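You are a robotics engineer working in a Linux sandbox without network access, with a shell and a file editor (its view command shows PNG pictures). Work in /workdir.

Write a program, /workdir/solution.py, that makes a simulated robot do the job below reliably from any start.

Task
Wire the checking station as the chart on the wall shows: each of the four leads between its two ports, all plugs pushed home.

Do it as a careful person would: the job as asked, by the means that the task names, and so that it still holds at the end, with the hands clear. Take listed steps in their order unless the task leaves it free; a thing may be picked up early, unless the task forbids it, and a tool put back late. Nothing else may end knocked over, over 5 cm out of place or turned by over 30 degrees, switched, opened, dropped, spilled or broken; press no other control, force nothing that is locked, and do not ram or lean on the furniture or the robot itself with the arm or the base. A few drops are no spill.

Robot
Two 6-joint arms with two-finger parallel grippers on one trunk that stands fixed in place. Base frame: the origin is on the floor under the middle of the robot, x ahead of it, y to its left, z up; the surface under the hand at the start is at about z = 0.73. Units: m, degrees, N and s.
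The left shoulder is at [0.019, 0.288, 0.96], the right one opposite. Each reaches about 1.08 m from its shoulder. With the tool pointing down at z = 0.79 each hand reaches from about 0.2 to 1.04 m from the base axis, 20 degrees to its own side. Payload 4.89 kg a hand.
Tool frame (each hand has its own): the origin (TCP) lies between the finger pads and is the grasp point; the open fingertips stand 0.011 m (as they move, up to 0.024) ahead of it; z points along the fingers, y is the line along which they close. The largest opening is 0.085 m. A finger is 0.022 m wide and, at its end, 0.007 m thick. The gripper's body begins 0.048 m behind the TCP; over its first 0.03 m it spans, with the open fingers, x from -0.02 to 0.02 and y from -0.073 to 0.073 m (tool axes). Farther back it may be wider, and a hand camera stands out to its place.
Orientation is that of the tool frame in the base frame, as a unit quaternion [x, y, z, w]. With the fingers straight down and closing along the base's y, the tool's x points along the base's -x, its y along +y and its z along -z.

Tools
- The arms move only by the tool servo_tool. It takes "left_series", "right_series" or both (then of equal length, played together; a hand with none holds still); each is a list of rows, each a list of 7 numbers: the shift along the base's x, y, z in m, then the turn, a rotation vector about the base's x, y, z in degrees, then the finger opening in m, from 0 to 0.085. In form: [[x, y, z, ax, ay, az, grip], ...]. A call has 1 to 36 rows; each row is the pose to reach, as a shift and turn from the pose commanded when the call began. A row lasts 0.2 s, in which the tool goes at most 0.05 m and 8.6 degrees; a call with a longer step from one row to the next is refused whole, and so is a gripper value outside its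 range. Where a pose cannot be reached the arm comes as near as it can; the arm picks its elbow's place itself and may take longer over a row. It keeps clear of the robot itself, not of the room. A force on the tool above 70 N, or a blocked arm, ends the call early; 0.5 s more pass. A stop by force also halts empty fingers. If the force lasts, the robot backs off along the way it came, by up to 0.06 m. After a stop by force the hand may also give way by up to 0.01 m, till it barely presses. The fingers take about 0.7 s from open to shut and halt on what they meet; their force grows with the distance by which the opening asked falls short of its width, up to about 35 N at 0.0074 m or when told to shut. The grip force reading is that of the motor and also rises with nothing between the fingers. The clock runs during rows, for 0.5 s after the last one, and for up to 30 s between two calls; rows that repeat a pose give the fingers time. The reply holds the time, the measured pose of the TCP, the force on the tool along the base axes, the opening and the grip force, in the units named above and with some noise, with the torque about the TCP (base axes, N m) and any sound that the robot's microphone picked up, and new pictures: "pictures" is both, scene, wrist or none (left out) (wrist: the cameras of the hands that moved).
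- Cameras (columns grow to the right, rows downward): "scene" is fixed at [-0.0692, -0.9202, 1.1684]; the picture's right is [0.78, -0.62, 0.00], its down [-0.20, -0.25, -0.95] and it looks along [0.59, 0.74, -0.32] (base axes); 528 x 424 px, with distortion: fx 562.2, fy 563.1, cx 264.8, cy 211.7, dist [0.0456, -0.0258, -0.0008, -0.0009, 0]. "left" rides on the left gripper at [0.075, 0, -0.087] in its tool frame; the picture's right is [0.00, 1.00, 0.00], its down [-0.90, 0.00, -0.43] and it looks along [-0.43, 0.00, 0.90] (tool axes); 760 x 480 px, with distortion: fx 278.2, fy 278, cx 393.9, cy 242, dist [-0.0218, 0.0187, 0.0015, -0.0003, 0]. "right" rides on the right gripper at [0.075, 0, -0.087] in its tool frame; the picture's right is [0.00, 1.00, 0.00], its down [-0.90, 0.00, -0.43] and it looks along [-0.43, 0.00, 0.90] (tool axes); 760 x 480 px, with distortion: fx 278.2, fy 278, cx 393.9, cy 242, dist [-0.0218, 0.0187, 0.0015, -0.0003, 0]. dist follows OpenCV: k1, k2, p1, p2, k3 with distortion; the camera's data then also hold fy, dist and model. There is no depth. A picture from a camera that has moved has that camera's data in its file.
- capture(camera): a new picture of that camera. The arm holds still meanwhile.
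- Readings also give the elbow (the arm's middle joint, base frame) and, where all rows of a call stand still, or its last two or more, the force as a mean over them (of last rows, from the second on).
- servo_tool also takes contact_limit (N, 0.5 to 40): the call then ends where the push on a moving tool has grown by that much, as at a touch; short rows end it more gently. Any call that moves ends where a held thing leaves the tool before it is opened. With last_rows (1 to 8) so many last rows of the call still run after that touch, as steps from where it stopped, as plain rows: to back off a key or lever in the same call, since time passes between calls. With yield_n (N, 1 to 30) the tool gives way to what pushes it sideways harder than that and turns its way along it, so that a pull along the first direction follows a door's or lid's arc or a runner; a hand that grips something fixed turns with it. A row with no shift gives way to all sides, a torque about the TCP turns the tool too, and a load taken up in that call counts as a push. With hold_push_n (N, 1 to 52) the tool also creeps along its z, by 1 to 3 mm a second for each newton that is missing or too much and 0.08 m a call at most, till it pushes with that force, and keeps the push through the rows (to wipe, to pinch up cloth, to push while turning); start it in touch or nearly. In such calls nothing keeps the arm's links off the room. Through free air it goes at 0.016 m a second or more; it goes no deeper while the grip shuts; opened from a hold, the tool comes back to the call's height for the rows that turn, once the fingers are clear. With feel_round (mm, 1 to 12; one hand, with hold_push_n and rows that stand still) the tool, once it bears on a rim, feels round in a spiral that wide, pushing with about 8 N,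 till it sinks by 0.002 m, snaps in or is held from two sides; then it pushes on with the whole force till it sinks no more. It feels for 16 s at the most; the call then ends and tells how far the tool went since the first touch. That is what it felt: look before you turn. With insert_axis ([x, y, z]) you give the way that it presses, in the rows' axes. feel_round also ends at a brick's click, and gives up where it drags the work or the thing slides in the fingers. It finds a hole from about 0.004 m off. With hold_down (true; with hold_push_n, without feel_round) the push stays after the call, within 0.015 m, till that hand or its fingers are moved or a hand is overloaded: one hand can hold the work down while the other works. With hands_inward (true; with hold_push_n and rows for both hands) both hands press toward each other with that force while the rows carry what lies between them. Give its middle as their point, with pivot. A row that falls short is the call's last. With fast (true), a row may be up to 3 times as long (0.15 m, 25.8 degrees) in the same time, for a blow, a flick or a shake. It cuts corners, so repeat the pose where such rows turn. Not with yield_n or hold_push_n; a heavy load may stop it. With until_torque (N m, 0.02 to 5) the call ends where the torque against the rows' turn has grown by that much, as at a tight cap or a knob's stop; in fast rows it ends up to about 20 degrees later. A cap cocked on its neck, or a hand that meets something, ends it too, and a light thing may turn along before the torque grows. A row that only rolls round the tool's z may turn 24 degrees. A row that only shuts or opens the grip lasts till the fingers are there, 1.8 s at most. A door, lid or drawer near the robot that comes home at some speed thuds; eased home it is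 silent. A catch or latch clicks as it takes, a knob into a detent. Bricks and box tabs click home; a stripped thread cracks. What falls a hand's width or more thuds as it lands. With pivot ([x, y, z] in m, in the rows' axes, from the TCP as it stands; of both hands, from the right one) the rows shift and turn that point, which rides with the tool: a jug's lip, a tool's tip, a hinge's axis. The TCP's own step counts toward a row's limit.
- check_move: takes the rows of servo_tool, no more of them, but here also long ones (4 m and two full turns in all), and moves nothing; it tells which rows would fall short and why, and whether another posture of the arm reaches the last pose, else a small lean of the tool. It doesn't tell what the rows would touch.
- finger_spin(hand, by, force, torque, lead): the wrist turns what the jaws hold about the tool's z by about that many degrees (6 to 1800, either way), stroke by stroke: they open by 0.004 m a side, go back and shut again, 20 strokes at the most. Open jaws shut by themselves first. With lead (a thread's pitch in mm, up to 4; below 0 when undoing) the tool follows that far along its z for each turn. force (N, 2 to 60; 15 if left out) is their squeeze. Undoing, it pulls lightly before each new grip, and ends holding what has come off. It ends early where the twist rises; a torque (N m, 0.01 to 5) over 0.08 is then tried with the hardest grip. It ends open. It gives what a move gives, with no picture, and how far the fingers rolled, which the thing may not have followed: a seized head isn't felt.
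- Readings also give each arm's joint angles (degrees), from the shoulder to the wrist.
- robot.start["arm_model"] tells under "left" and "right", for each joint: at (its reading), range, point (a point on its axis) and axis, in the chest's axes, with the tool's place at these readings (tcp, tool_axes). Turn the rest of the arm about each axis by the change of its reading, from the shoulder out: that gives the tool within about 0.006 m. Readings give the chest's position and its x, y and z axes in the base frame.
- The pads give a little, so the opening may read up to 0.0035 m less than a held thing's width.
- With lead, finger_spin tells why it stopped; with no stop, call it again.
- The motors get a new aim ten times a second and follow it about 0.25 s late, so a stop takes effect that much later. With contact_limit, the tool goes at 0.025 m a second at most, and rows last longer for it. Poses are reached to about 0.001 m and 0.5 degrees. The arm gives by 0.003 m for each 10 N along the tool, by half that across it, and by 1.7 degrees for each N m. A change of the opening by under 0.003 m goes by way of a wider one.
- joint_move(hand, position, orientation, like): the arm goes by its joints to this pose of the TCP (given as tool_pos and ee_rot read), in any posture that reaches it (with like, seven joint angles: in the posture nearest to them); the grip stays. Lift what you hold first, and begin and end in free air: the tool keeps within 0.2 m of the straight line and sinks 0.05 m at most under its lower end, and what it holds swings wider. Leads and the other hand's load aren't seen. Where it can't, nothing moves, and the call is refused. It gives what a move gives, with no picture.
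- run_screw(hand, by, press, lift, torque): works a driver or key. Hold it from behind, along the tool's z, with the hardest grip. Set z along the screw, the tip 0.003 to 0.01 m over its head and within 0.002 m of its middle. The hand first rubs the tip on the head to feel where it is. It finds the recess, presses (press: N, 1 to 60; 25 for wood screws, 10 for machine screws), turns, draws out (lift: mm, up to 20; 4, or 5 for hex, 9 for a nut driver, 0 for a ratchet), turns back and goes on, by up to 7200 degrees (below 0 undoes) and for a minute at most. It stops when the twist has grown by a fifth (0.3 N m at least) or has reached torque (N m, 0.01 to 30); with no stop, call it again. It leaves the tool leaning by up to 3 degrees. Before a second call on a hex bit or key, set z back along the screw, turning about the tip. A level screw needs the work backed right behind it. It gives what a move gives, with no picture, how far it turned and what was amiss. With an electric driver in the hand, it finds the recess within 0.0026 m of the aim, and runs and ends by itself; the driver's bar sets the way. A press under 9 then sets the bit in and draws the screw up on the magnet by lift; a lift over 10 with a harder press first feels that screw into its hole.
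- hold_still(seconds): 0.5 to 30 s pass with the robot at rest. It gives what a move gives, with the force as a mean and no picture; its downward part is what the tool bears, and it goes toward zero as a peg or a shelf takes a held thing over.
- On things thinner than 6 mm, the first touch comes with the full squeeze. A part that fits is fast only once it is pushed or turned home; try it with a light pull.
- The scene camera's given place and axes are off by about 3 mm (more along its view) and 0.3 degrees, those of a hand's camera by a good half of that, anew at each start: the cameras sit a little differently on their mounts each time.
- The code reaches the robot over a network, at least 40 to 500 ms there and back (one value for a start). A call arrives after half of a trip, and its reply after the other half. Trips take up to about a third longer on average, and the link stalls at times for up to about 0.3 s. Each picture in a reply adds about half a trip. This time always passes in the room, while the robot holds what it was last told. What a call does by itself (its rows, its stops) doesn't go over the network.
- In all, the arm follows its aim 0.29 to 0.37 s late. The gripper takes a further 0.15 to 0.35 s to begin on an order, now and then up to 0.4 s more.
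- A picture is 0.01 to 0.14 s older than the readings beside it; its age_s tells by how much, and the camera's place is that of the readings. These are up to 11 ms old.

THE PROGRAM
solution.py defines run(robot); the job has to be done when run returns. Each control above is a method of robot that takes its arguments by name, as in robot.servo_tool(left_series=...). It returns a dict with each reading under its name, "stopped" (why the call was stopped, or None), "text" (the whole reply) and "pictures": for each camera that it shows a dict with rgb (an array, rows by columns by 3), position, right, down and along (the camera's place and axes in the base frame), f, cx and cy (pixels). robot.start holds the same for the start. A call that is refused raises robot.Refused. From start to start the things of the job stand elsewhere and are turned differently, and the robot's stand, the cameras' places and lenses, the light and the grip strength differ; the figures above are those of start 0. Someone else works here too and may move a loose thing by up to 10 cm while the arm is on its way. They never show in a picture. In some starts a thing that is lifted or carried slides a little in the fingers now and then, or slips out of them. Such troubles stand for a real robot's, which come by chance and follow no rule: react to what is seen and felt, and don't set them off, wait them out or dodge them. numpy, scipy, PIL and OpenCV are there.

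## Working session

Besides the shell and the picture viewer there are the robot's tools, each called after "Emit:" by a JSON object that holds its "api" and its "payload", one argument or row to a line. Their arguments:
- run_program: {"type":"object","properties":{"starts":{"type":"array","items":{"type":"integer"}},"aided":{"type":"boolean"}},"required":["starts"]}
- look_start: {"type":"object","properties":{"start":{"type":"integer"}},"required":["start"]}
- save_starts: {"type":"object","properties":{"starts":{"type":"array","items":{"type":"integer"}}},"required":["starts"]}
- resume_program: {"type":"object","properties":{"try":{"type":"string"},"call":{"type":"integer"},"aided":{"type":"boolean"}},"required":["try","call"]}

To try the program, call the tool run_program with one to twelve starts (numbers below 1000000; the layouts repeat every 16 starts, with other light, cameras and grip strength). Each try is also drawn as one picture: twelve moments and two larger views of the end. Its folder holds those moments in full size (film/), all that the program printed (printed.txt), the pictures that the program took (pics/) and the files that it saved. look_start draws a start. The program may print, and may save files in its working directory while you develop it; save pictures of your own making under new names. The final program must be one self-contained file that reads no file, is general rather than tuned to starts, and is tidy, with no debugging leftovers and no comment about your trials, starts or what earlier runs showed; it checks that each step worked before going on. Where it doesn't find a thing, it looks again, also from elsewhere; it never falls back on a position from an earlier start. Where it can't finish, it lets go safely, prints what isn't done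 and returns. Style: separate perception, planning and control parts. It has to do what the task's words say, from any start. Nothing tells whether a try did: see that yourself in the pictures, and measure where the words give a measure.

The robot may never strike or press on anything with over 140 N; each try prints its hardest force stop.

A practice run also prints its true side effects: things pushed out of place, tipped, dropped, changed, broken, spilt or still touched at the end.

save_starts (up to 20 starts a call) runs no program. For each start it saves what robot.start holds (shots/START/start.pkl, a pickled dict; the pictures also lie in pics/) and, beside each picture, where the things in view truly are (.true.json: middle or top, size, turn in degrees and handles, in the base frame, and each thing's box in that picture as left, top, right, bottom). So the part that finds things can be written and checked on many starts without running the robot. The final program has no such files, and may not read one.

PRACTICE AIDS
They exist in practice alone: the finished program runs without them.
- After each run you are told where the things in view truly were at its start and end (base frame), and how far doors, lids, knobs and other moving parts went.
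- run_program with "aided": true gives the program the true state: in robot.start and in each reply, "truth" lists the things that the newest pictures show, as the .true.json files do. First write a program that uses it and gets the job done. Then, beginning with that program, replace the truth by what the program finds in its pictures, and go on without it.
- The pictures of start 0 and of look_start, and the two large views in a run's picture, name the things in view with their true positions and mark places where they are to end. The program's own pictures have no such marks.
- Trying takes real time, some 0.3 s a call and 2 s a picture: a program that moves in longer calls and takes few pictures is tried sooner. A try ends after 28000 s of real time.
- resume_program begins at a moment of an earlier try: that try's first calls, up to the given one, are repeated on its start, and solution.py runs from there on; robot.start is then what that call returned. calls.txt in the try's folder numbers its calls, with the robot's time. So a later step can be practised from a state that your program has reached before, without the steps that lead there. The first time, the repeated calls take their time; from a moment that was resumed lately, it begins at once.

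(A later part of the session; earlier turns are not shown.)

View /tmp/w0.png

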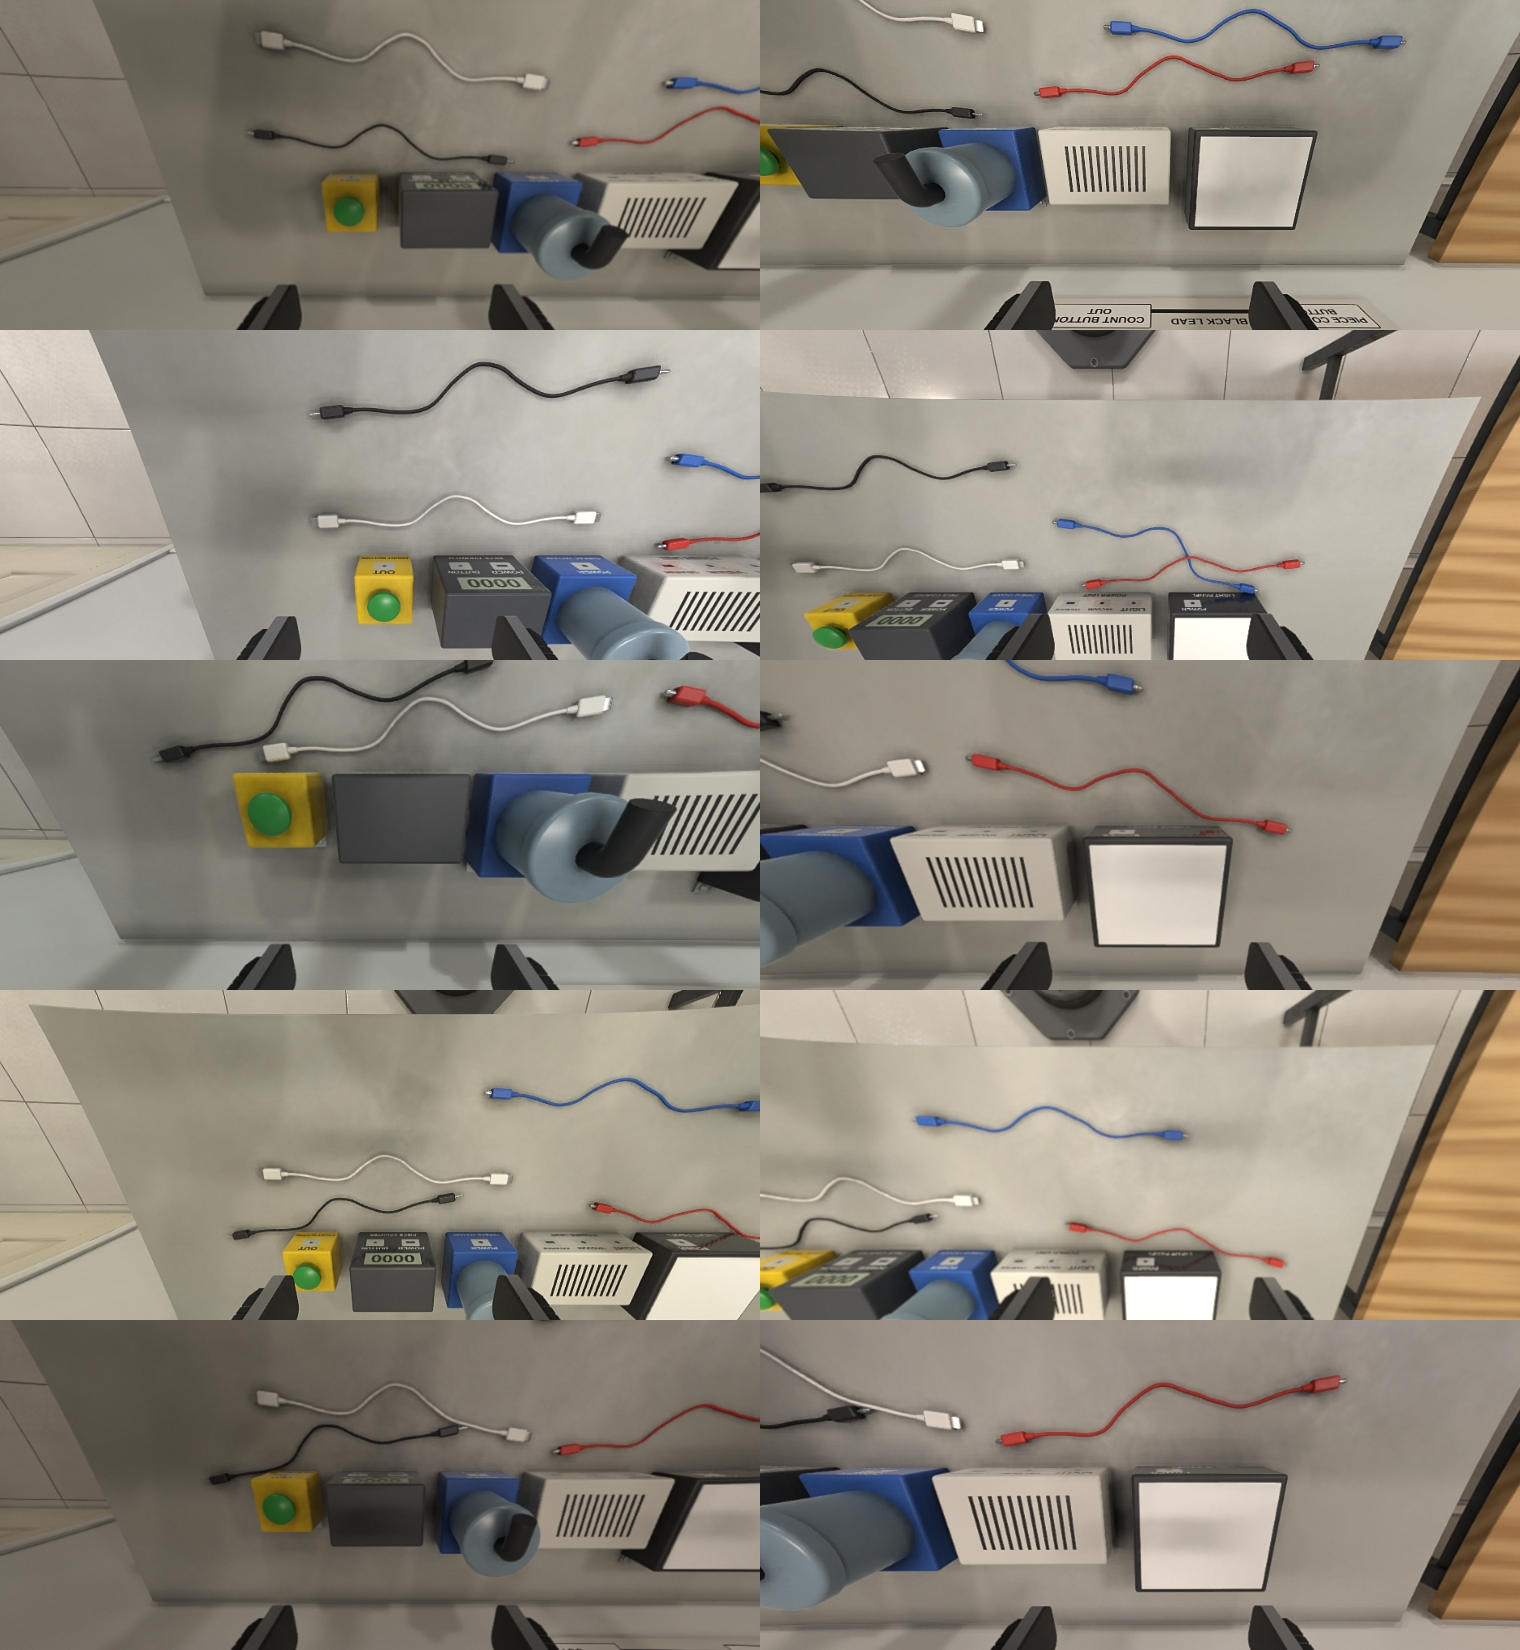

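```bash
mkdir -p /workdir/dev; cd /workdir; cat > dev/util.py <<'EOF'
import json, cv2, numpy as np
class Cam:
    def __init__(s, d, rgb=None):
        s.p=np.array(d['position'],float)
        R=np.array([d['right'],d['down'],d['along']],float)
        u,_,vt=np.linalg.svd(R); s.R=u@vt
        s.K=np.array([[d['f'],0,d['cx']],[0,d.get('fy',d['f']),d['cy']],[0,0,1.]])
        s.dist=np.array(d.get('dist',[0]*5),float); s.rgb=rgb; s.d=d
    def proj(s,P):
        P=np.asarray(P,float); q=(P-s.p)@s.R.T
        z=np.maximum(q[...,2],1e-6); x=q[...,0]/z; y=q[...,1]/z
        k1,k2,p1,p2,k3=s.dist; r2=x*x+y*y; g=1+r2*(k1+r2*(k2+r2*k3))
        xd=x*g+2*p1*x*y+p2*(r2+2*x*x); yd=y*g+p1*(r2+2*y*y)+2*p2*x*y
        bad=(q[...,2]<=1e-3)|(r2>4)
        uv=np.stack([s.K[0,0]*xd+s.K[0,2],s.K[1,1]*yd+s.K[1,2]],-1); uv[bad]=-1e4
        return uv
    def ray(s,uv):
        uv=np.asarray(uv,float).reshape(-1,1,2)
        n=cv2.undistortPointsIter(uv,s.K,s.dist,None,None,(3,50,1e-10)).reshape(-1,2)
        d=np.c_[n,np.ones(len(n))]@s.R
        return d/np.linalg.norm(d,axis=1)[:,None]
    def hit(s,uv,ax,val):
        d=s.ray(uv); t=(val-s.p[ax])/d[:,ax]; return s.p+d*t[:,None]
    def warp(s,P):
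        uv=s.proj(P).astype(np.float32)
        return cv2.remap(s.rgb,uv[...,0],uv[...,1],cv2.INTER_CUBIC)
def load(path):
    d=json.load(open(path.replace('.png','.json')))
    return Cam(d,cv2.imread(path)[...,::-1].copy())
def save(p,im): cv2.imwrite(p,np.ascontiguousarray(im[...,::-1]) if im.ndim==3 else im)
def top(c,x0,x1,y0,y1,res,z):
    xs=np.arange(x1,x0,-res); ys=np.arange(y1,y0,-res)
    X,Y=np.meshgrid(xs,ys,indexing='ij'); return c.warp(np.stack([X,Y,np.full_like(X,z)],-1))
def front(c,x,y0,y1,z0,z1,res):
    zs=np.arange(z1,z0,-res); ys=np.arange(y1,y0,-res)
    Z,Y=np.meshgrid(zs,ys,indexing='ij'); return c.warp(np.stack([np.full_like(Z,x),Y,Z],-1))
EOF
python3 -c "
import sys; sys.path.insert(0,'dev')
from util import *
for i in range(4):
  for h in ['left','right']: print(json.load(open(f'shots/{i}/pics/000_{h}.json'))['dist'],end=' ')
  print()
c=load('shots/0/pics/000_left.png')
print(c.hit([[392,178],[500,178],[260,172],[370,172],[400,290]],2,0.73))
c=load('shots/0/pics/000_right.png')
print(c.hit([[352,186],[400,186],[420,186],[515,186],[400,303]],2,0.73))
"
cat > solution.py <<'EOF'
import numpy as np
from scipy.spatial.transform import Rotation as Rot
DOWN = np.array([[-1,0,0],[0,1,0],[0,0,-1.]])
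def ori(yaw, tilt, flip=False):
    R = Rot.from_euler('z',yaw,degrees=True).as_matrix() @ Rot.from_euler('y',-tilt,degrees=True).as_matrix() @ DOWN
    return R @ np.diag([-1,-1,1.]) if flip else R
class A:
    def __init__(s, robot): s.r=robot; s.last=robot.start; s.grip={'left':.085,'right':.085}
    def pose(s,h): return np.array(s.last[h+'_tool_pos']), Rot.from_quat(s.last[h+'_ee_rot']).as_matrix()
    def move(s,h,p,R,grip=None,pic=None,**kw):
        p0,R0=s.pose(h)
        if grip is not None: s.grip[h]=grip
        d=np.array(p)-p0; w=Rot.from_matrix(R@R0.T).as_rotvec(degrees=True)
        n=int(max(1,np.ceil(np.linalg.norm(d)/.04),np.ceil(np.linalg.norm(w)/8)))
        rows=[[*(d*k/n),*(w*k/n),s.grip[h]] for k in list(range(1,n+1))+[n,n]]
        if pic: kw['pictures']=pic
        s.last=s.r.servo_tool(**{h+'_series':[[float(v) for v in r] for r in rows]},**kw)
        print(h,np.round(p,4),s.last[h+'_tool_pos'],s.last['stopped'],s.last[h+'_joint angles'],s.last[h+'_width'],s.last['time'])
def run(robot):
    a=A(robot)
    print([m for m in dir(robot) if not m.startswith('_')])
    for y in [0.17,0.07,-0.03,-0.13]:
        a.move('left',[0.52,y,0.80],ori(0,30),pic='wrist')
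    print(a.last['text'])
    a.move('left',[0.50,0.07,0.80],ori(0,30),grip=0.013,pic='both')
    a.move('left',[0.474,0.276,0.80],ori(90,0),grip=0.085,pic='wrist')
    a.move('left',[0.474,0.276,0.77],ori(0,0),grip=0.085,pic='wrist')
    a.move('left',[0.45,0.3,1.0],ori(0,0))
    for y in [-0.42,-0.32,-0.22]:
        a.move('right',[0.52,y,0.80],ori(0,30),pic='wrist')
    a.move('right',[0.459,-0.519,0.80],ori(0,0),pic='wrist')
    a.move('right',[0.459,-0.519,0.77],ori(80,15),pic='wrist')
    a.move('right',[0.334,-0.417,0.80],ori(0,0),pic='wrist')
    a.move('right',[0.334,-0.417,0.77],ori(0,0),pic='both')
EOF
```

```text
[-0.0218, 0.0187, 0.0015, -0.0003, 0] [-0.0218, 0.0187, 0.0015, -0.0003, 0] 
[-0.0218, 0.0187, 0.0015, -0.0003, 0] [-0.0218, 0.0187, 0.0015, -0.0003, 0] 
[-0.0218, 0.0187, 0.0015, -0.0003, 0] [-0.0218, 0.0187, 0.0015, -0.0003, 0] 
[-0.0218, 0.0187, 0.0015, -0.0003, 0] [-0.0218, 0.0187, 0.0015, -0.0003, 0] 
[[ 0.56968012  0.12284856  0.73      ]
 [ 0.5692001   0.29551026  0.73      ]
 [ 0.55978318 -0.08633607  0.73      ]
 [ 0.56017737  0.08809654  0.73      ]
 [ 0.78543833  0.13774568  0.73      ]]
[[ 0.55757917 -0.46432299  0.73      ]
 [ 0.55754626 -0.38789249  0.73      ]
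 [ 0.55748879 -0.35605842  0.73      ]
 [ 0.55691711 -0.20440084  0.73      ]
 [ 0.7880911  -0.38558647  0.73      ]]
```

Emit:
{"api": "run_program", "payload": {
  "starts": [0]
}}

```text
start 0: the program ran to its end; ended at 40 s after 15 calls; force stops 0; side effects: none; picture: runs/002_start0/film.png
truly, at the start (base frame, m): red lead middle [0.505, 0.103, 0.733]; red lead plug middle [0.474, 0.276, 0.736], turned 11.0 degrees; red lead plug middle [0.544, -0.068, 0.736], turned -169.0 degrees; blue lead middle [0.525, 0.013, 0.734]; blue lead plug middle [0.522, 0.188, 0.736], turned 7.0 degrees; blue lead plug middle [0.531, -0.163, 0.736], turned -178.0 degrees; white lead middle [0.422, -0.347, 0.732]; white lead plug middle [0.394, -0.174, 0.735], turned 11.0 degrees; white lead plug middle [0.459, -0.519, 0.735], turned -169.0 degrees; black lead middle [0.383, -0.245, 0.734]; black lead plug middle [0.423, -0.072, 0.736], turned -14.0 degrees; black lead plug middle [0.334, -0.417, 0.736], turned 166.0 degrees
truly, at the end (base frame, m): red lead middle [0.505, 0.103, 0.733]; red lead plug middle [0.474, 0.276, 0.736], turned 11.0 degrees; red lead plug middle [0.544, -0.068, 0.736], turned -169.0 degrees; blue lead middle [0.525, 0.013, 0.734]; blue lead plug middle [0.522, 0.188, 0.736], turned 7.0 degrees; white lead middle [0.422, -0.347, 0.732]; white lead plug middle [0.394, -0.174, 0.735], turned 11.0 degrees; white lead plug middle [0.459, -0.519, 0.735], turned -169.0 degrees; black lead middle [0.383, -0.245, 0.734]; black lead plug middle [0.423, -0.072, 0.736], turned -14.0 degrees; black lead plug middle [0.334, -0.417, 0.736], turned 166.0 degrees
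7 0.8 ] [0.5197, 0.1708, 0.7993] None [17.7, 27.6, 0.0, 135.4, 191.7, 98.7, 15.6] 0.0852 2.8
left [0.52 0.07 0.8 ] [0.5193, 0.0694, 0.8001] None [30.1, 31.4, 0.0, 125.1, 183.4, 104.6, 26.2] 0.0852 4.9
left [ 0.52 -0.03  0.8 ] [0.5196, -0.0304, 0.8001] None [39.2, 36.1, 0.0, 112.2, 172.1, 108.3, 35.5] 0.0852 6.9
left [ 0.52 -0.13  0.8 ] [0.5205, -0.1303, 0.8] None [46.5, 42.7, 0.0, 97.3, 161.7, 111.6, 42.5] 0.0852 8.9
time: 8.9
left_tool_pos: [0.5205, -0.1303, 0.8]
left_ee_rot: [-0.001, 0.965, 0.002, 0.261]
left_wrist_force: [0.1, -0.3, 0.7]
left_mean force: [0.1, -0.41, -0.24]
left_moment: [0.03, 0.02, 0.0]
left_width: 0.0852
left_grasp_force: 0.1
left_joint angles: [46.5, 42.7, 0.0, 97.3, 161.7, 111.6, 42.5]
left_elbow: [0.2552, 0.2068, 1.2714]
right_tool_pos: [0.522, -0.3977, 1.0806]
right_ee_rot: [-0.001, 1.0, -0.001, 0.0]
right_wrist_force: [0.4, 0.4, 0.6]
right_mean force: [0.36, 0.02, 0.1]
right_moment: [-0.02, -0.01, 0.01]
right_width: 0.0852
right_grasp_force: 0.1
right_joint angles: [-14.0, -6.0, 0.0, 104.8, 98.8, 90.1, -14.1]
right_elbow: [0.0164, -0.4013, 1.3831]
left joints allow a turn about the tool's z of: [210.0, -130.0]
chest position: [-0.0, 0.0002, 0.9601]
chest axes: [[1.0, 0.0, 0.0], [0.0, 1.0, 0.0], [0.0, 0.0, 1.0]]
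left [0.5  0.07 0.8 ] [0.5002, 0.0695, 0.8] None [31.2, 30.3, 0.0, 127.2, 183.9, 104.9, 27.5] 0.0128 11.4
left [0.474 0.276 0.8  ] [0.4739, 0.2761, 0.8002] None [1.1, 14.2, 0.0, 133.0, 147.3, 89.6, 91.3] 0.0853 15.3
left [0.474 0.276 0.77 ] [0.4747, 0.2765, 0.7699] None [1.2, 19.2, 0.0, 134.0, 153.5, 89.9, 1.3] 0.0853 19.1
left [0.45 0.3  1.  ] [0.4507, 0.3004, 1.0006] None [-2.1, -11.0, 0.0, 121.0, 109.8, 90.0, -2.0] 0.0853 21.6
right [ 0.52 -0.42  0.8 ] [0.5202, -0.4205, 0.7995] None [-23.3, 23.1, 0.0, 148.6, 199.5, 78.7, -20.4] 0.0852 24.5
right [ 0.52 -0.32  0.8 ] [0.5199, -0.3201, 0.8011] None [-5.9, 24.4, 0.0, 146.2, 200.6, 86.9, -4.8] 0.0852 26.4
right [ 0.52 -0.22  0.8 ] [0.5205, -0.2185, 0.7995] None [11.1, 26.6, 0.0, 139.4, 195.6, 96.0, 9.6] 0.0852 28.4
right [ 0.459 -0.519  0.8  ] [0.458, -0.52, 0.7997] None [-33.3, 11.4, 0.0, 137.1, 148.2, 89.8, -33.3] 0.0852 31.4
right [ 0.459 -0.519  0.77 ] [0.4593, -0.5192, 0.7701] None [-41.2, 16.6, 0.0, 136.5, 145.4, 77.0, -122.3] 0.0852 35.0
right [ 0.334 -0.417  0.8  ] [0.3339, -0.4164, 0.8007] None [-28.6, -8.1, 0.0, 157.7, 149.7, 89.9, -28.2] 0.0852 38.5
right [ 0.334 -0.417  0.77 ] [0.334, -0.4176, 0.7704] None [-28.9, 2.1, 0.0, 159.6, 161.8, 89.9, -29.0] 0.0852 40.1
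```

```bash
cd /workdir; ls runs/002_start0 runs/002_start0/*/; head -c 1200 runs/002_start0/printed.txt; cat runs/002_start0/calls.txt | cut -c1-200
python3 -c "
import json
for i in range(16):
  d=json.load(open(f'shots/{i}/pics/000_left.json')); print(d['f'],d['cx'],d['cy'],d['dist'])
"
python3 -c "
import cv2,numpy as np,glob
fs=sorted(glob.glob('runs/002_start0/pics/*_left.png'))+sorted(glob.glob('runs/002_start0/pics/*_right.png'))
print(fs)
"
```

```text
runs/002_start0:
calls.txt
film
film.png
pics
printed.txt
solution.py

runs/002_start0/film/:
00_0s.png
01_7s.png
02_7s.png
03_11s.png
04_19s.png
05_25s.png
06_25s.png
07_32s.png
08_39s.png
09_40s.png
10_40s.png
11_40s.png

runs/002_start0/pics/:
000_left.json
000_left.png
000_right.json
000_right.png
000_scene.json
000_scene.png
001_left.json
001_left.png
002_left.json
002_left.png
003_left.json
003_left.png
005_left.json
005_left.png
006_left.json
006_left.png
006_scene.json
006_scene.png
007_left.json
007_left.png
008_left.json
008_left.png
011_right.json
011_right.png
013_right.json
013_right.png
014_right.json
014_right.png
015_right.json
015_right.png
017_right.json
017_right.png
018_right.json
018_right.png
020_right.json
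020_right.png
020_scene.json
020_scene.png
['Refused', 'start']
left [0.52 0.17 0.8 ] [0.5197, 0.1708, 0.7993] None [17.7, 27.6, 0.0, 135.4, 191.7, 98.7, 15.6] 0.0852 2.8
left [0.52 0.07 0.8 ] [0.5193, 0.0694, 0.8001] None [30.1, 31.4, 0.0, 125.1, 183.4, 104.6, 26.2] 0.0852 4.9
left [ 0.52 -0.03  0.8 ] [0.5196, -0.0304, 0.8001] None [39.2, 36.1, 0.0, 112.2, 172.1, 108.3, 35.5] 0.0852 6.9
left [ 0.52 -0.13  0.8 ] [0.5205, -0.1303, 0.8] None [46.5, 42.7, 0.0, 97.3, 161.7, 111.6, 42.5] 0.0852 8.9
time: 8.9
left_tool_pos: [0.5205, -0.1303, 0.8]
left_ee_rot: [-0.001, 0.965, 0.002, 0.261]
left_wrist_force: [0.1, -0.3, 0.7]
left_mean force: [0.1, -0.41, -0.24]
left_moment: [0.03, 0.02, 0.0]
left_width: 0.0852
left_grasp_force: 0.1
left_joint angles: [46.5, 42.7, 0.0, 97.3, 161.7, 111.6, 42.5]
left_elbow: [0.2552, 0.2068, 1.2714]
right_tool_pos: [0.522, -0.3977, 1.0806]
right_ee_rot: [-0.001, 1.0, -0.001, 0.0]
right_wrist_force: [0.4, 0.4, 0.6]
right_mean force: [0.36, 0.02, 0.1]
right_moment: [-0.02, -0.01, 0.01]
right_width: 0.0852
right_grasp_force: 0.1
right_joint angles: [-14.0, -6.0, 0.0, 104.8, 98.8, 90.1, -14.1]
right_elbow: [0.0164, -0.4013, 1.3831]
left joints allow a turn about the tool's z of: [210.0, -130.0]
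chest posi1 2.8 s servo_tool
2 4.9 s servo_tool
3 6.9 s servo_tool
4 8.9 s servo_tool
5 11.4 s servo_tool
6 15.3 s servo_tool
7 19.1 s servo_tool
8 21.6 s servo_tool
9 24.5 s servo_tool
10 26.4 s servo_tool
11 28.4 s servo_tool
12 31.4 s servo_tool
13 35.0 s servo_tool
14 38.5 s servo_tool
15 40.1 s servo_tool
278.2 393.9 242.0 [-0.0218, 0.0187, 0.0015, -0.0003, 0]
278.2 393.9 242.0 [-0.0218, 0.0187, 0.0015, -0.0003, 0]
278.2 393.9 242.0 [-0.0218, 0.0187, 0.0015, -0.0003, 0]
278.2 393.9 242.0 [-0.0218, 0.0187, 0.0015, -0.0003, 0]
278.2 393.9 242.0 [-0.0218, 0.0187, 0.0015, -0.0003, 0]
278.2 393.9 242.0 [-0.0218, 0.0187, 0.0015, -0.0003, 0]
278.2 393.9 242.0 [-0.0218, 0.0187, 0.0015, -0.0003, 0]
278.2 393.9 242.0 [-0.0218, 0.0187, 0.0015, -0.0003, 0]
278.2 393.9 242.0 [-0.0218, 0.0187, 0.0015, -0.0003, 0]
278.2 393.9 242.0 [-0.0218, 0.0187, 0.0015, -0.0003, 0]
278.2 393.9 242.0 [-0.0218, 0.0187, 0.0015, -0.0003, 0]
278.2 393.9 242.0 [-0.0218, 0.0187, 0.0015, -0.0003, 0]
278.2 393.9 242.0 [-0.0218, 0.0187, 0.0015, -0.0003, 0]
278.2 393.9 242.0 [-0.0218, 0.0187, 0.0015, -0.0003, 0]
278.2 393.9 242.0 [-0.0218, 0.0187, 0.0015, -0.0003, 0]
278.2 393.9 242.0 [-0.0218, 0.0187, 0.0015, -0.0003, 0]
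['runs/002_start0/pics/000_left.png', 'runs/002_start0/pics/001_left.png', 'runs/002_start0/pics/002_left.png', 'runs/002_start0/pics/003_left.png', 'runs/002_start0/pics/005_left.png', 'runs/002_start0/pics/006_left.png', 'runs/002_start0/pics/007_left.png', 'runs/002_start0/pics/008_left.png', 'runs/002_start0/pics/000_right.png', 'runs/002_start0/pics/011_right.png', 'runs/002_start0/pics/013_right.png', 'runs/002_start0/pics/014_right.png', 'runs/002_start0/pics/015_right.png', 'runs/002_start0/pics/017_right.png', 'runs/002_start0/pics/018_right.png', 'runs/002_start0/pics/020_right.png']
```

```bash
cd /workdir; cat > dev/mont.py <<'EOF'
import sys,cv2,numpy as np
out,cols,scale=sys.argv[1],int(sys.argv[2]),float(sys.argv[3])
ims=[]
for f in sys.argv[4:]:
    crop=None
    if ':' in f: f,c=f.split(':'); crop=[int(v) for v in c.split(',')]
    im=cv2.imread(f)
    if crop: im=im[crop[1]:crop[3],crop[0]:crop[2]]
    im=cv2.resize(im,None,fx=scale,fy=scale,interpolation=cv2.INTER_CUBIC if scale>=1 else cv2.INTER_AREA)
    cv2.putText(im,f.split('/')[-1][:-4],(4,14),0,0.45,(0,255,255),1); ims.append(im)
H=max(i.shape[0] for i in ims);W=max(i.shape[1] for i in ims)
ims=[cv2.copyMakeBorder(i,0,H-i.shape[0],0,W-i.shape[1],0) for i in ims]
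while len(ims)%cols: ims.append(np.zeros_like(ims[0]))
cv2.imwrite(out,np.vstack([np.hstack(ims[k:k+cols]) for k in range(0,len(ims),cols)]))
EOF
P=runs/002_start0/pics; python3 dev/mont.py /tmp/a.png 2 1 $P/001_left.png $P/002_left.png $P/003_left.png $P/005_left.png $P/011_right.png $P/013_right.png
python3 dev/mont.py /tmp/b.png 2 1 $P/006_left.png $P/007_left.png $P/008_left.png $P/015_right.png $P/017_right.png $P/020_right.png
```

```text
(no output)
```

View /tmp/a.png

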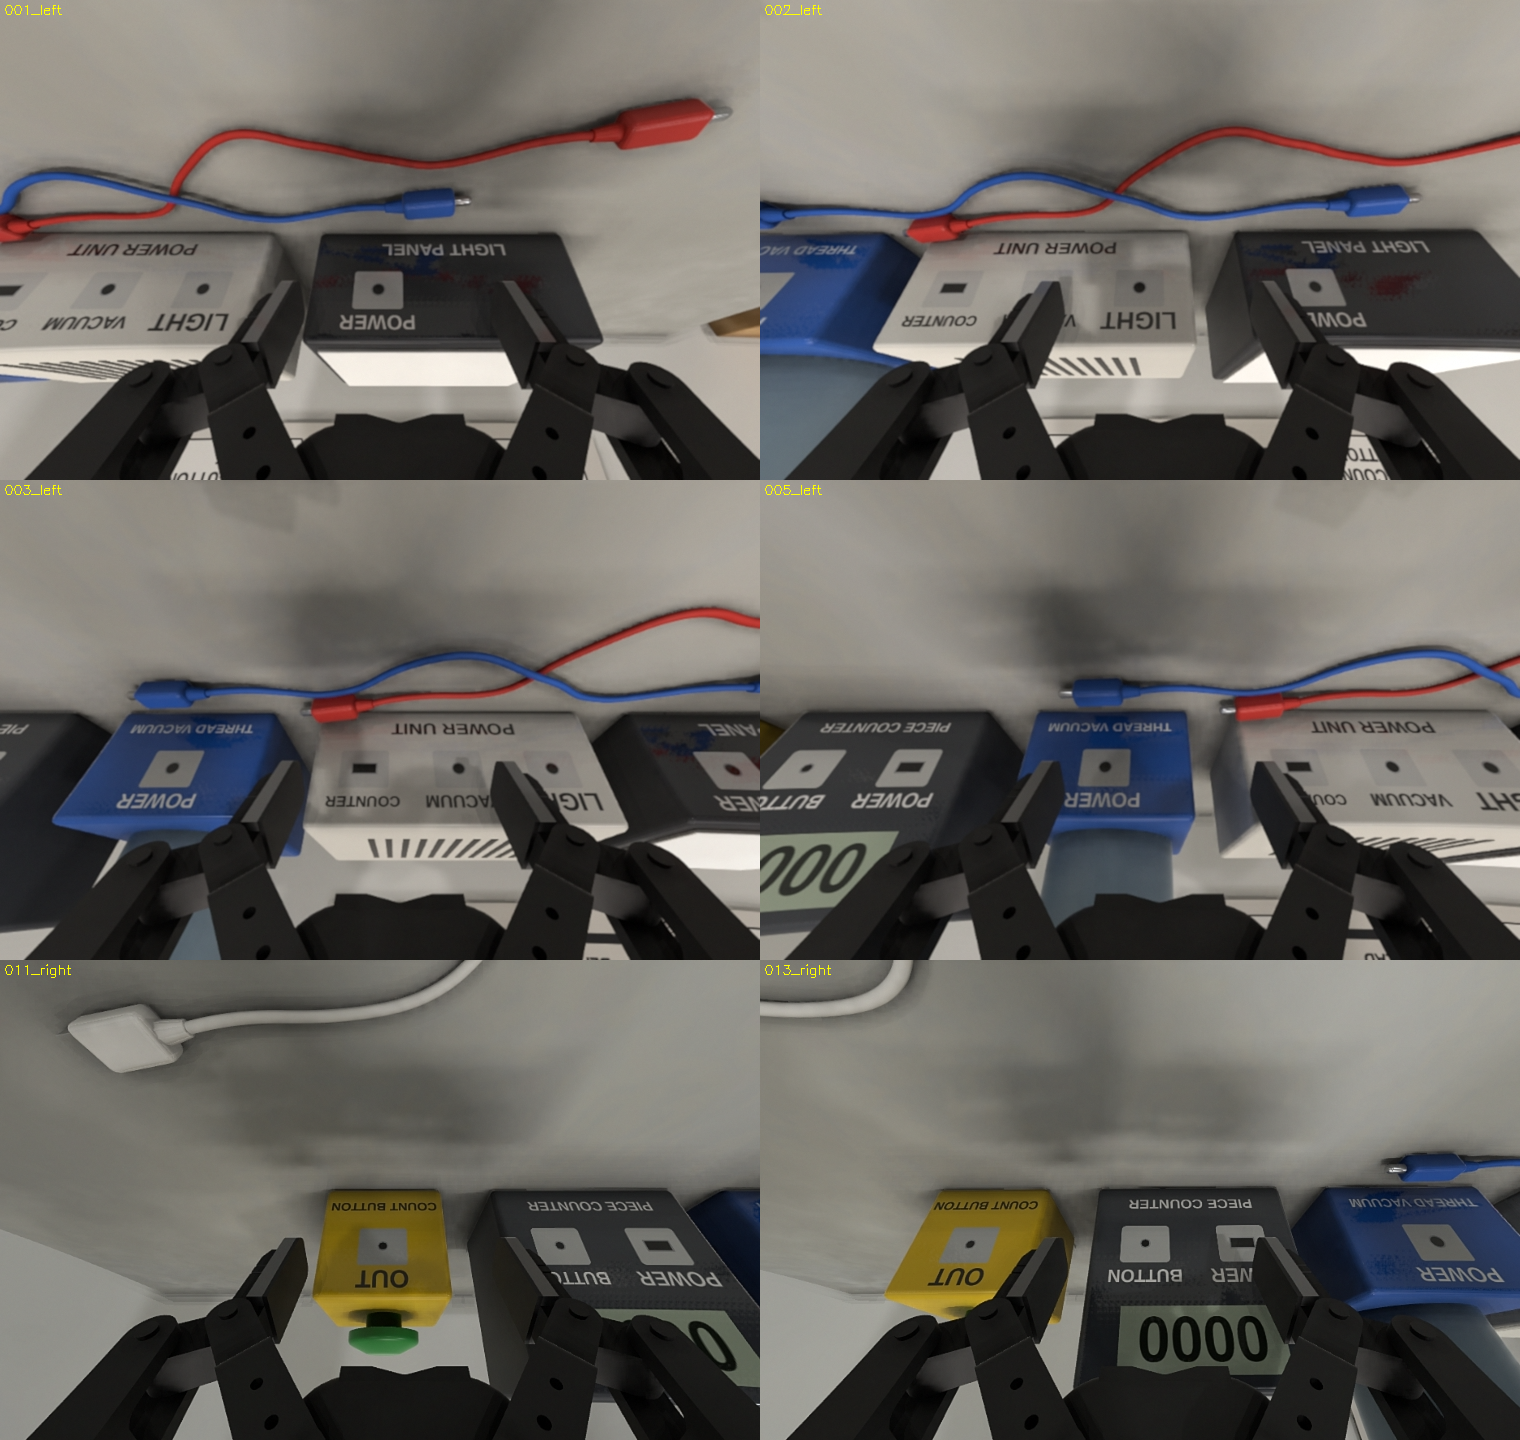

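View /tmp/b.png

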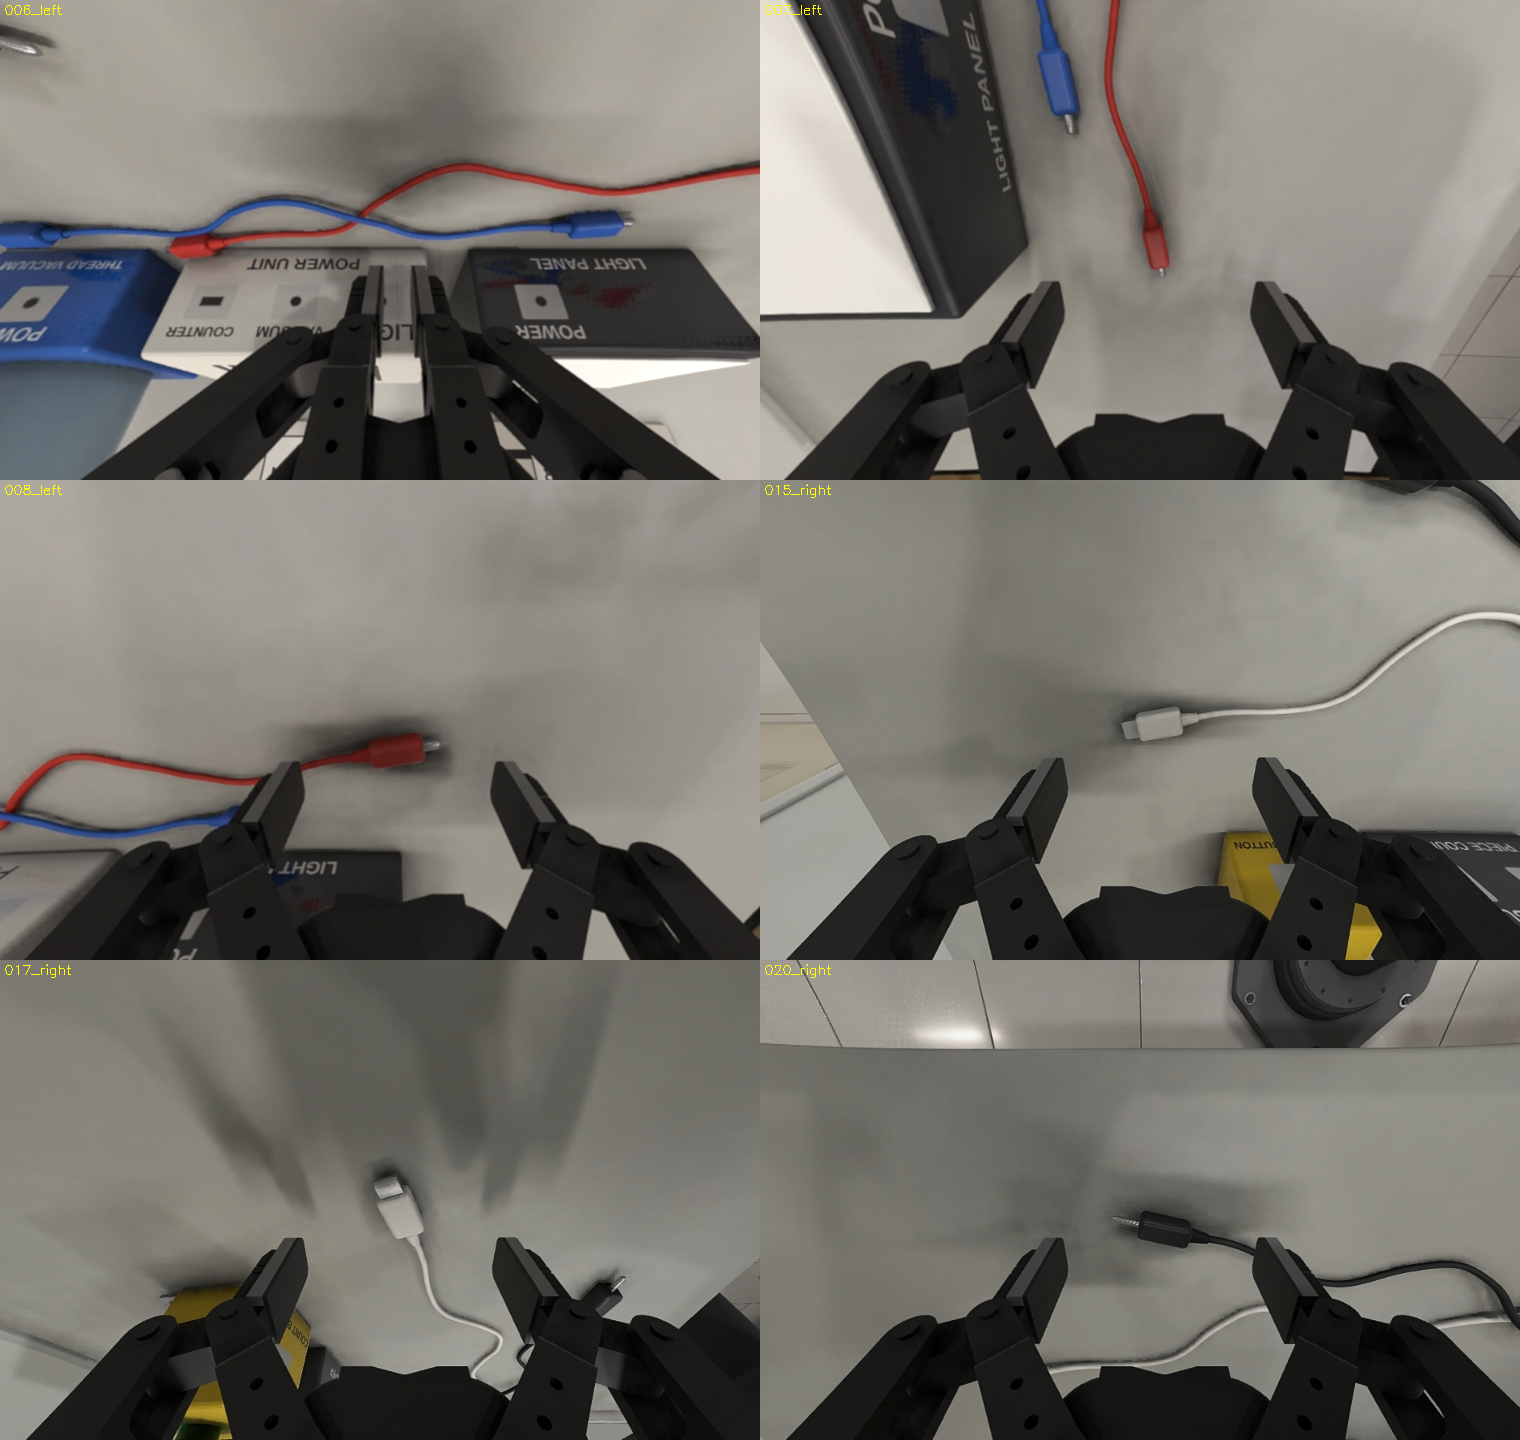

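```bash
cd /workdir; cat > dev/tri.py <<'EOF'
import sys; sys.path.insert(0,'dev')
from util import *
P='runs/002_start0/pics/'
C={n:load(P+f) for n,f in dict(a='001_left.png',b='002_left.png',c='003_left.png',d='005_left.png',e='011_right.png',f='013_right.png',g='014_right.png',h='006_left.png').items()}
def blob(c,u,v,r=11):
    g=c.rgb.astype(float).mean(2); u=int(u);v=int(v)
    w=g[v-8:v+9,u-r-4:u+r+5]; bg=np.percentile(w,70); t=np.clip((bg-w)/(bg-w.min())-0.3,0,0.4)
    n,l=cv2.connectedComponents((t>0).astype(np.uint8)); t=t*(l==l[8,r+4])
    yy,xx=np.mgrid[v-8:v+9,u-r-4:u+r+5]; return np.array([(t*xx).sum(),(t*yy).sum()])/t.sum()
obs={'panel':[('a',378,289),('b',555,287),('c',734,290),('h',541,301)],
'light':[('a',203,289),('b',379,287),('c',552,288),('d',730,287)],
'vac':[('a',107,289),('c',458,288),('d',632,287),('h',296,301)],
'cnt':[('b',193,288),('c',364,288),('h',211,301)],
'tv':[('c',172,288),('d',345,287),('h',31,301)],
'cp':[('e',659,286),('d',150,287)],
'cb':[('e',559,285),('f',385,283)],
'out':[('e',382,286),('f',210,284)]}
for k,o in obs.items():
    A=np.zeros((3,3));b=np.zeros(3);U=[]
    for n,u,v in o:
        uv=blob(C[n],u,v); U.append(uv); d=C[n].ray(uv)[0]; M=np.eye(3)-np.outer(d,d); A+=M; b+=M@C[n].p
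    X=np.linalg.solve(A,b); print(k,X.round(4),[ (C[n].proj(X[None])[0]-uv).round(2).tolist() for (n,_,_),uv in zip(o,U)])
ims=[front(C[n],0.56,y-0.13,y+0.13,0.72,0.85,0.0004) for n,y in [('a',0.17),('c',-0.03),('d',-0.13),('g',-0.22),('f',-0.32),('e',-0.42)]]
ims=[i[:325,:650] for i in ims]
save('/tmp/a.png',np.vstack([np.hstack(ims[k:k+2]) for k in (0,2,4)]))
EOF
python3 dev/tri.py; python3 dev/mont.py /tmp/b.png 2 1 runs/002_start0/film/0[1348]*.png; python3 -c "
import cv2;print(cv2.imread('/workdir/runs/002_start0/film/01_7s.png').shape,cv2.imread('/workdir/runs/002_start0/film.png').shape)"
```

```text
panel [0.5567 0.1608 0.7694] [[-0.12, 0.21], [0.29, 0.02], [-0.39, -0.32], [0.03, 0.07]]
light [0.557  0.0601 0.7692] [[-0.51, 0.22], [0.38, 0.12], [0.28, -0.15], [-0.78, -0.21]]
vac [0.5573 0.0062 0.7691] [[-0.7, 0.23], [0.23, -0.13], [-0.52, -0.19], [0.37, 0.08]]
cnt [ 0.5578 -0.0484  0.7688] [[0.01, 0.03], [0.0, -0.02], [-0.01, -0.01]]
tv [ 0.5576 -0.159   0.7689] [[0.29, 0.02], [-0.08, -0.25], [-0.32, 0.22]]
cp [ 0.5562 -0.2697  0.7688] [[0.24, 1.44], [0.19, -1.44]]
cb [ 0.5572 -0.3247  0.7675] [[0.0, 0.04], [0.0, -0.04]]
out [ 0.5582 -0.4267  0.7672] [[-0.0, 0.09], [0.01, -0.09]]
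(400, 640, 3) (1000, 1280, 3)
```

View /tmp/a.png

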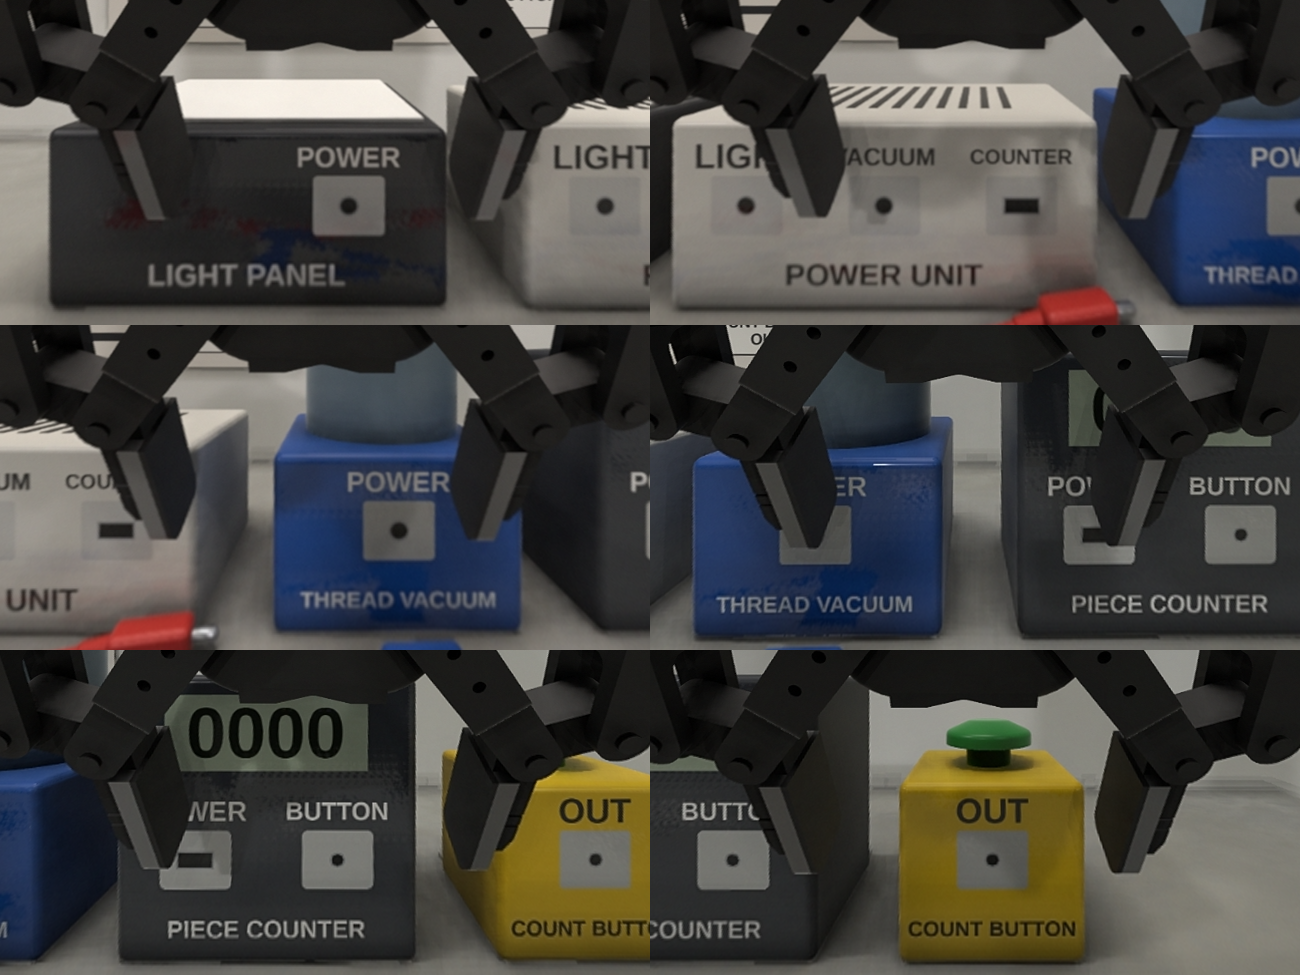

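View /workdir/runs/002_start0/film.png

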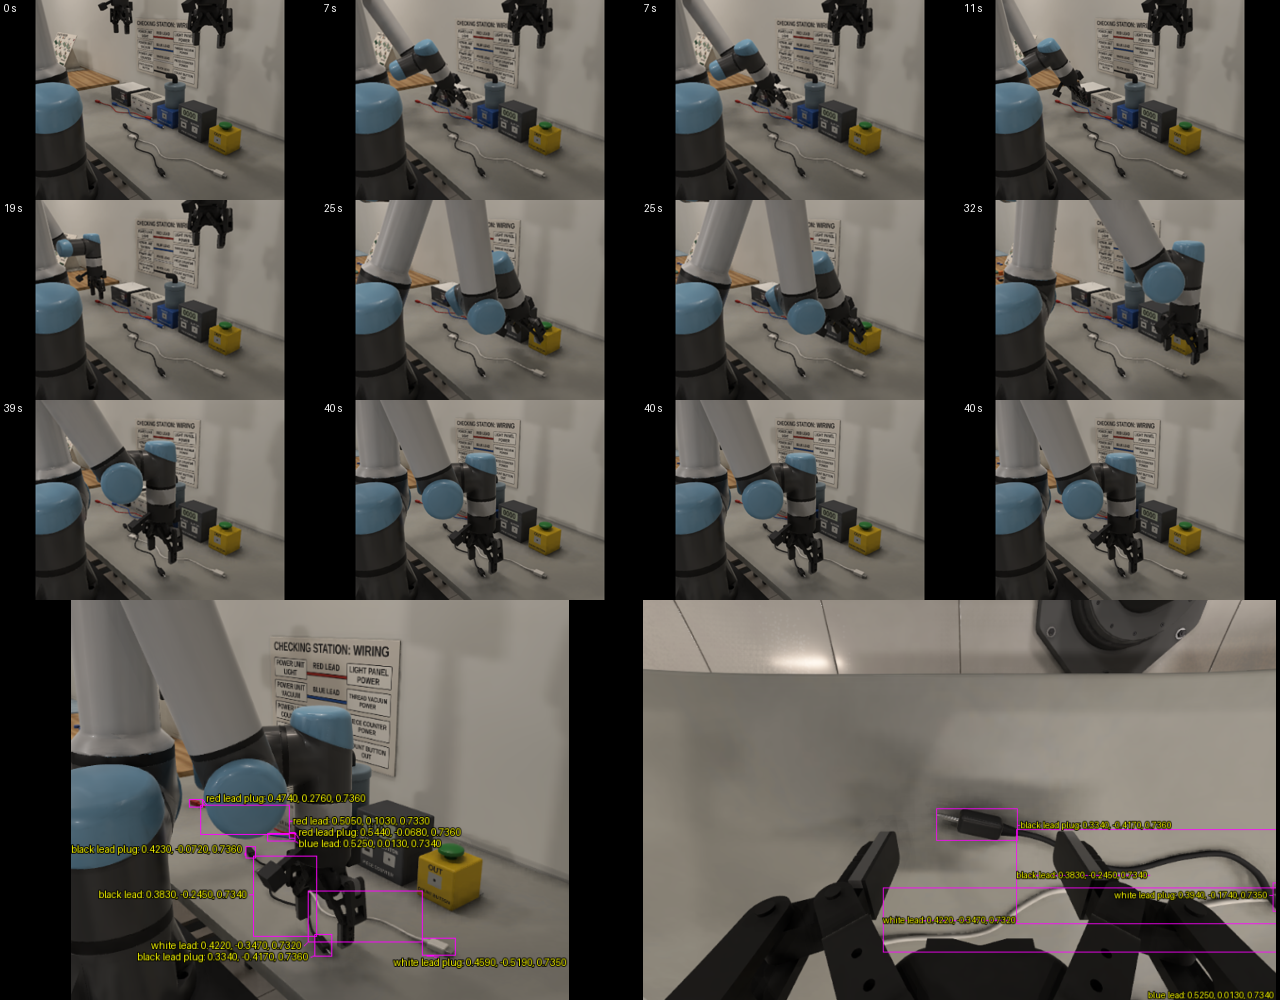

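```bash
cd /workdir; cat > dev/t2.py <<'EOF'
import sys; sys.path.insert(0,'dev')
from util import *
P='runs/002_start0/pics/'
def plugview(c,cen,yaw,z,res=0.0001):
    a=np.radians(yaw+90); u=np.array([np.cos(a),np.sin(a),0]); v=np.array([-u[1],u[0],0])
    S,T=np.meshgrid(np.arange(-350,350)*res,np.arange(-150,150)*res)
    im=c.warp(np.array([*cen,z])+S[...,None]*u-T[...,None]*v).copy()
    for k in range(-30,31,5): cv2.line(im,(350+k*10,0),(350+k*10,25 if k%10==0 else 12),(255,255,0),1)
    for k in range(-10,11,5): cv2.line(im,(0,150+k*10),(20,150+k*10),(255,255,0),1)
    return im
ims=[plugview(load(P+'008_left.png'),(0.474,0.276),11,0.7365),plugview(load(P+'001_left.png'),(0.522,0.188),7,0.7365),
plugview(load(P+'015_right.png'),(0.459,-0.519),-169,0.7355),plugview(load(P+'017_right.png'),(0.459,-0.519),-169,0.7355),
plugview(load(P+'020_right.png'),(0.334,-0.417),166,0.7365),plugview(load(P+'018_right.png'),(0.334,-0.417),166,0.7365)]
save('/tmp/a.png',np.vstack([np.hstack(ims[k:k+2]) for k in (0,2,4)]))
c=load(P+'020_right.png'); print('table edge',c.hit([[380,88],[100,86],[700,85]],2,0.73))
c=load(P+'000_right.png'); print('table corner',c.hit([[224,303],[125,5]],2,0.73))
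c=load(P+'000_left.png'); print('table corner',c.hit([[607,292],[700,10]],2,0.73))
# side view of the gripper from the scene camera, on the tool's y=0 plane
import pickle
ims=[]
for s in (4,14,8):
    d=pickle.load(open(f'shots/{s}/start.pkl','rb')); c=load(f'shots/{s}/pics/000_scene.png'); p=np.array(d['right_tool_pos'])
    X,Z=np.meshgrid(np.arange(-120,120,.5)*.001,np.arange(200,-40,-.5)*.001)
    im=c.warp(p+np.stack([X,0*X,Z],-1)); im=(255*(im/255.)**0.5).astype(np.uint8)
    for k in range(0,480,40): cv2.line(im,(k,0),(k,479),(255,255,0) if k!=240 else (255,0,0),1); cv2.line(im,(0,k),(479,k),(255,255,0) if k!=400 else (255,0,0),1)
    ims.append(im)
save('/tmp/b.png',np.hstack(ims))
def tri(obs):
    A=np.zeros((3,3));b=np.zeros(3)
    for c,uv in obs:
        d=c.ray(uv)[0]; M=np.eye(3)-np.outer(d,d); A+=M; b+=M@c.p
    return np.linalg.solve(A,b).round(4)
l=load(P+'000_left.png'); r=load(P+'000_right.png'); s=load(P+'000_scene.png')
print('nozzle end',tri([(l,(92,228)),(r,(645,250)),(s,(277,160))]),'nozzle foot',tri([(l,(140,251)),(r,(607,271)),(s,(296,174))]))
print('counter top front corners',tri([(r,(420,207)),(s,(335,230))]))
EOF
python3 dev/t2.py
```

```text
table edge [[ 0.25136313 -0.42277109  0.73      ]
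 [ 0.25130676 -0.53369086  0.73      ]
 [ 0.25074629 -0.29570092  0.73      ]]
table corner [[ 0.78904921 -0.73023527  0.73      ]
 [ 0.3331213  -0.727876    0.73      ]]
table corner [[0.78997393 0.54069182 0.73      ]
 [0.36140678 0.50691211 0.73      ]]
nozzle end [ 0.5694 -0.1563  0.9331] nozzle foot [ 0.6126 -0.1572  0.9003]
counter top front corners [ 0.5356 -0.3589  0.8683]
```

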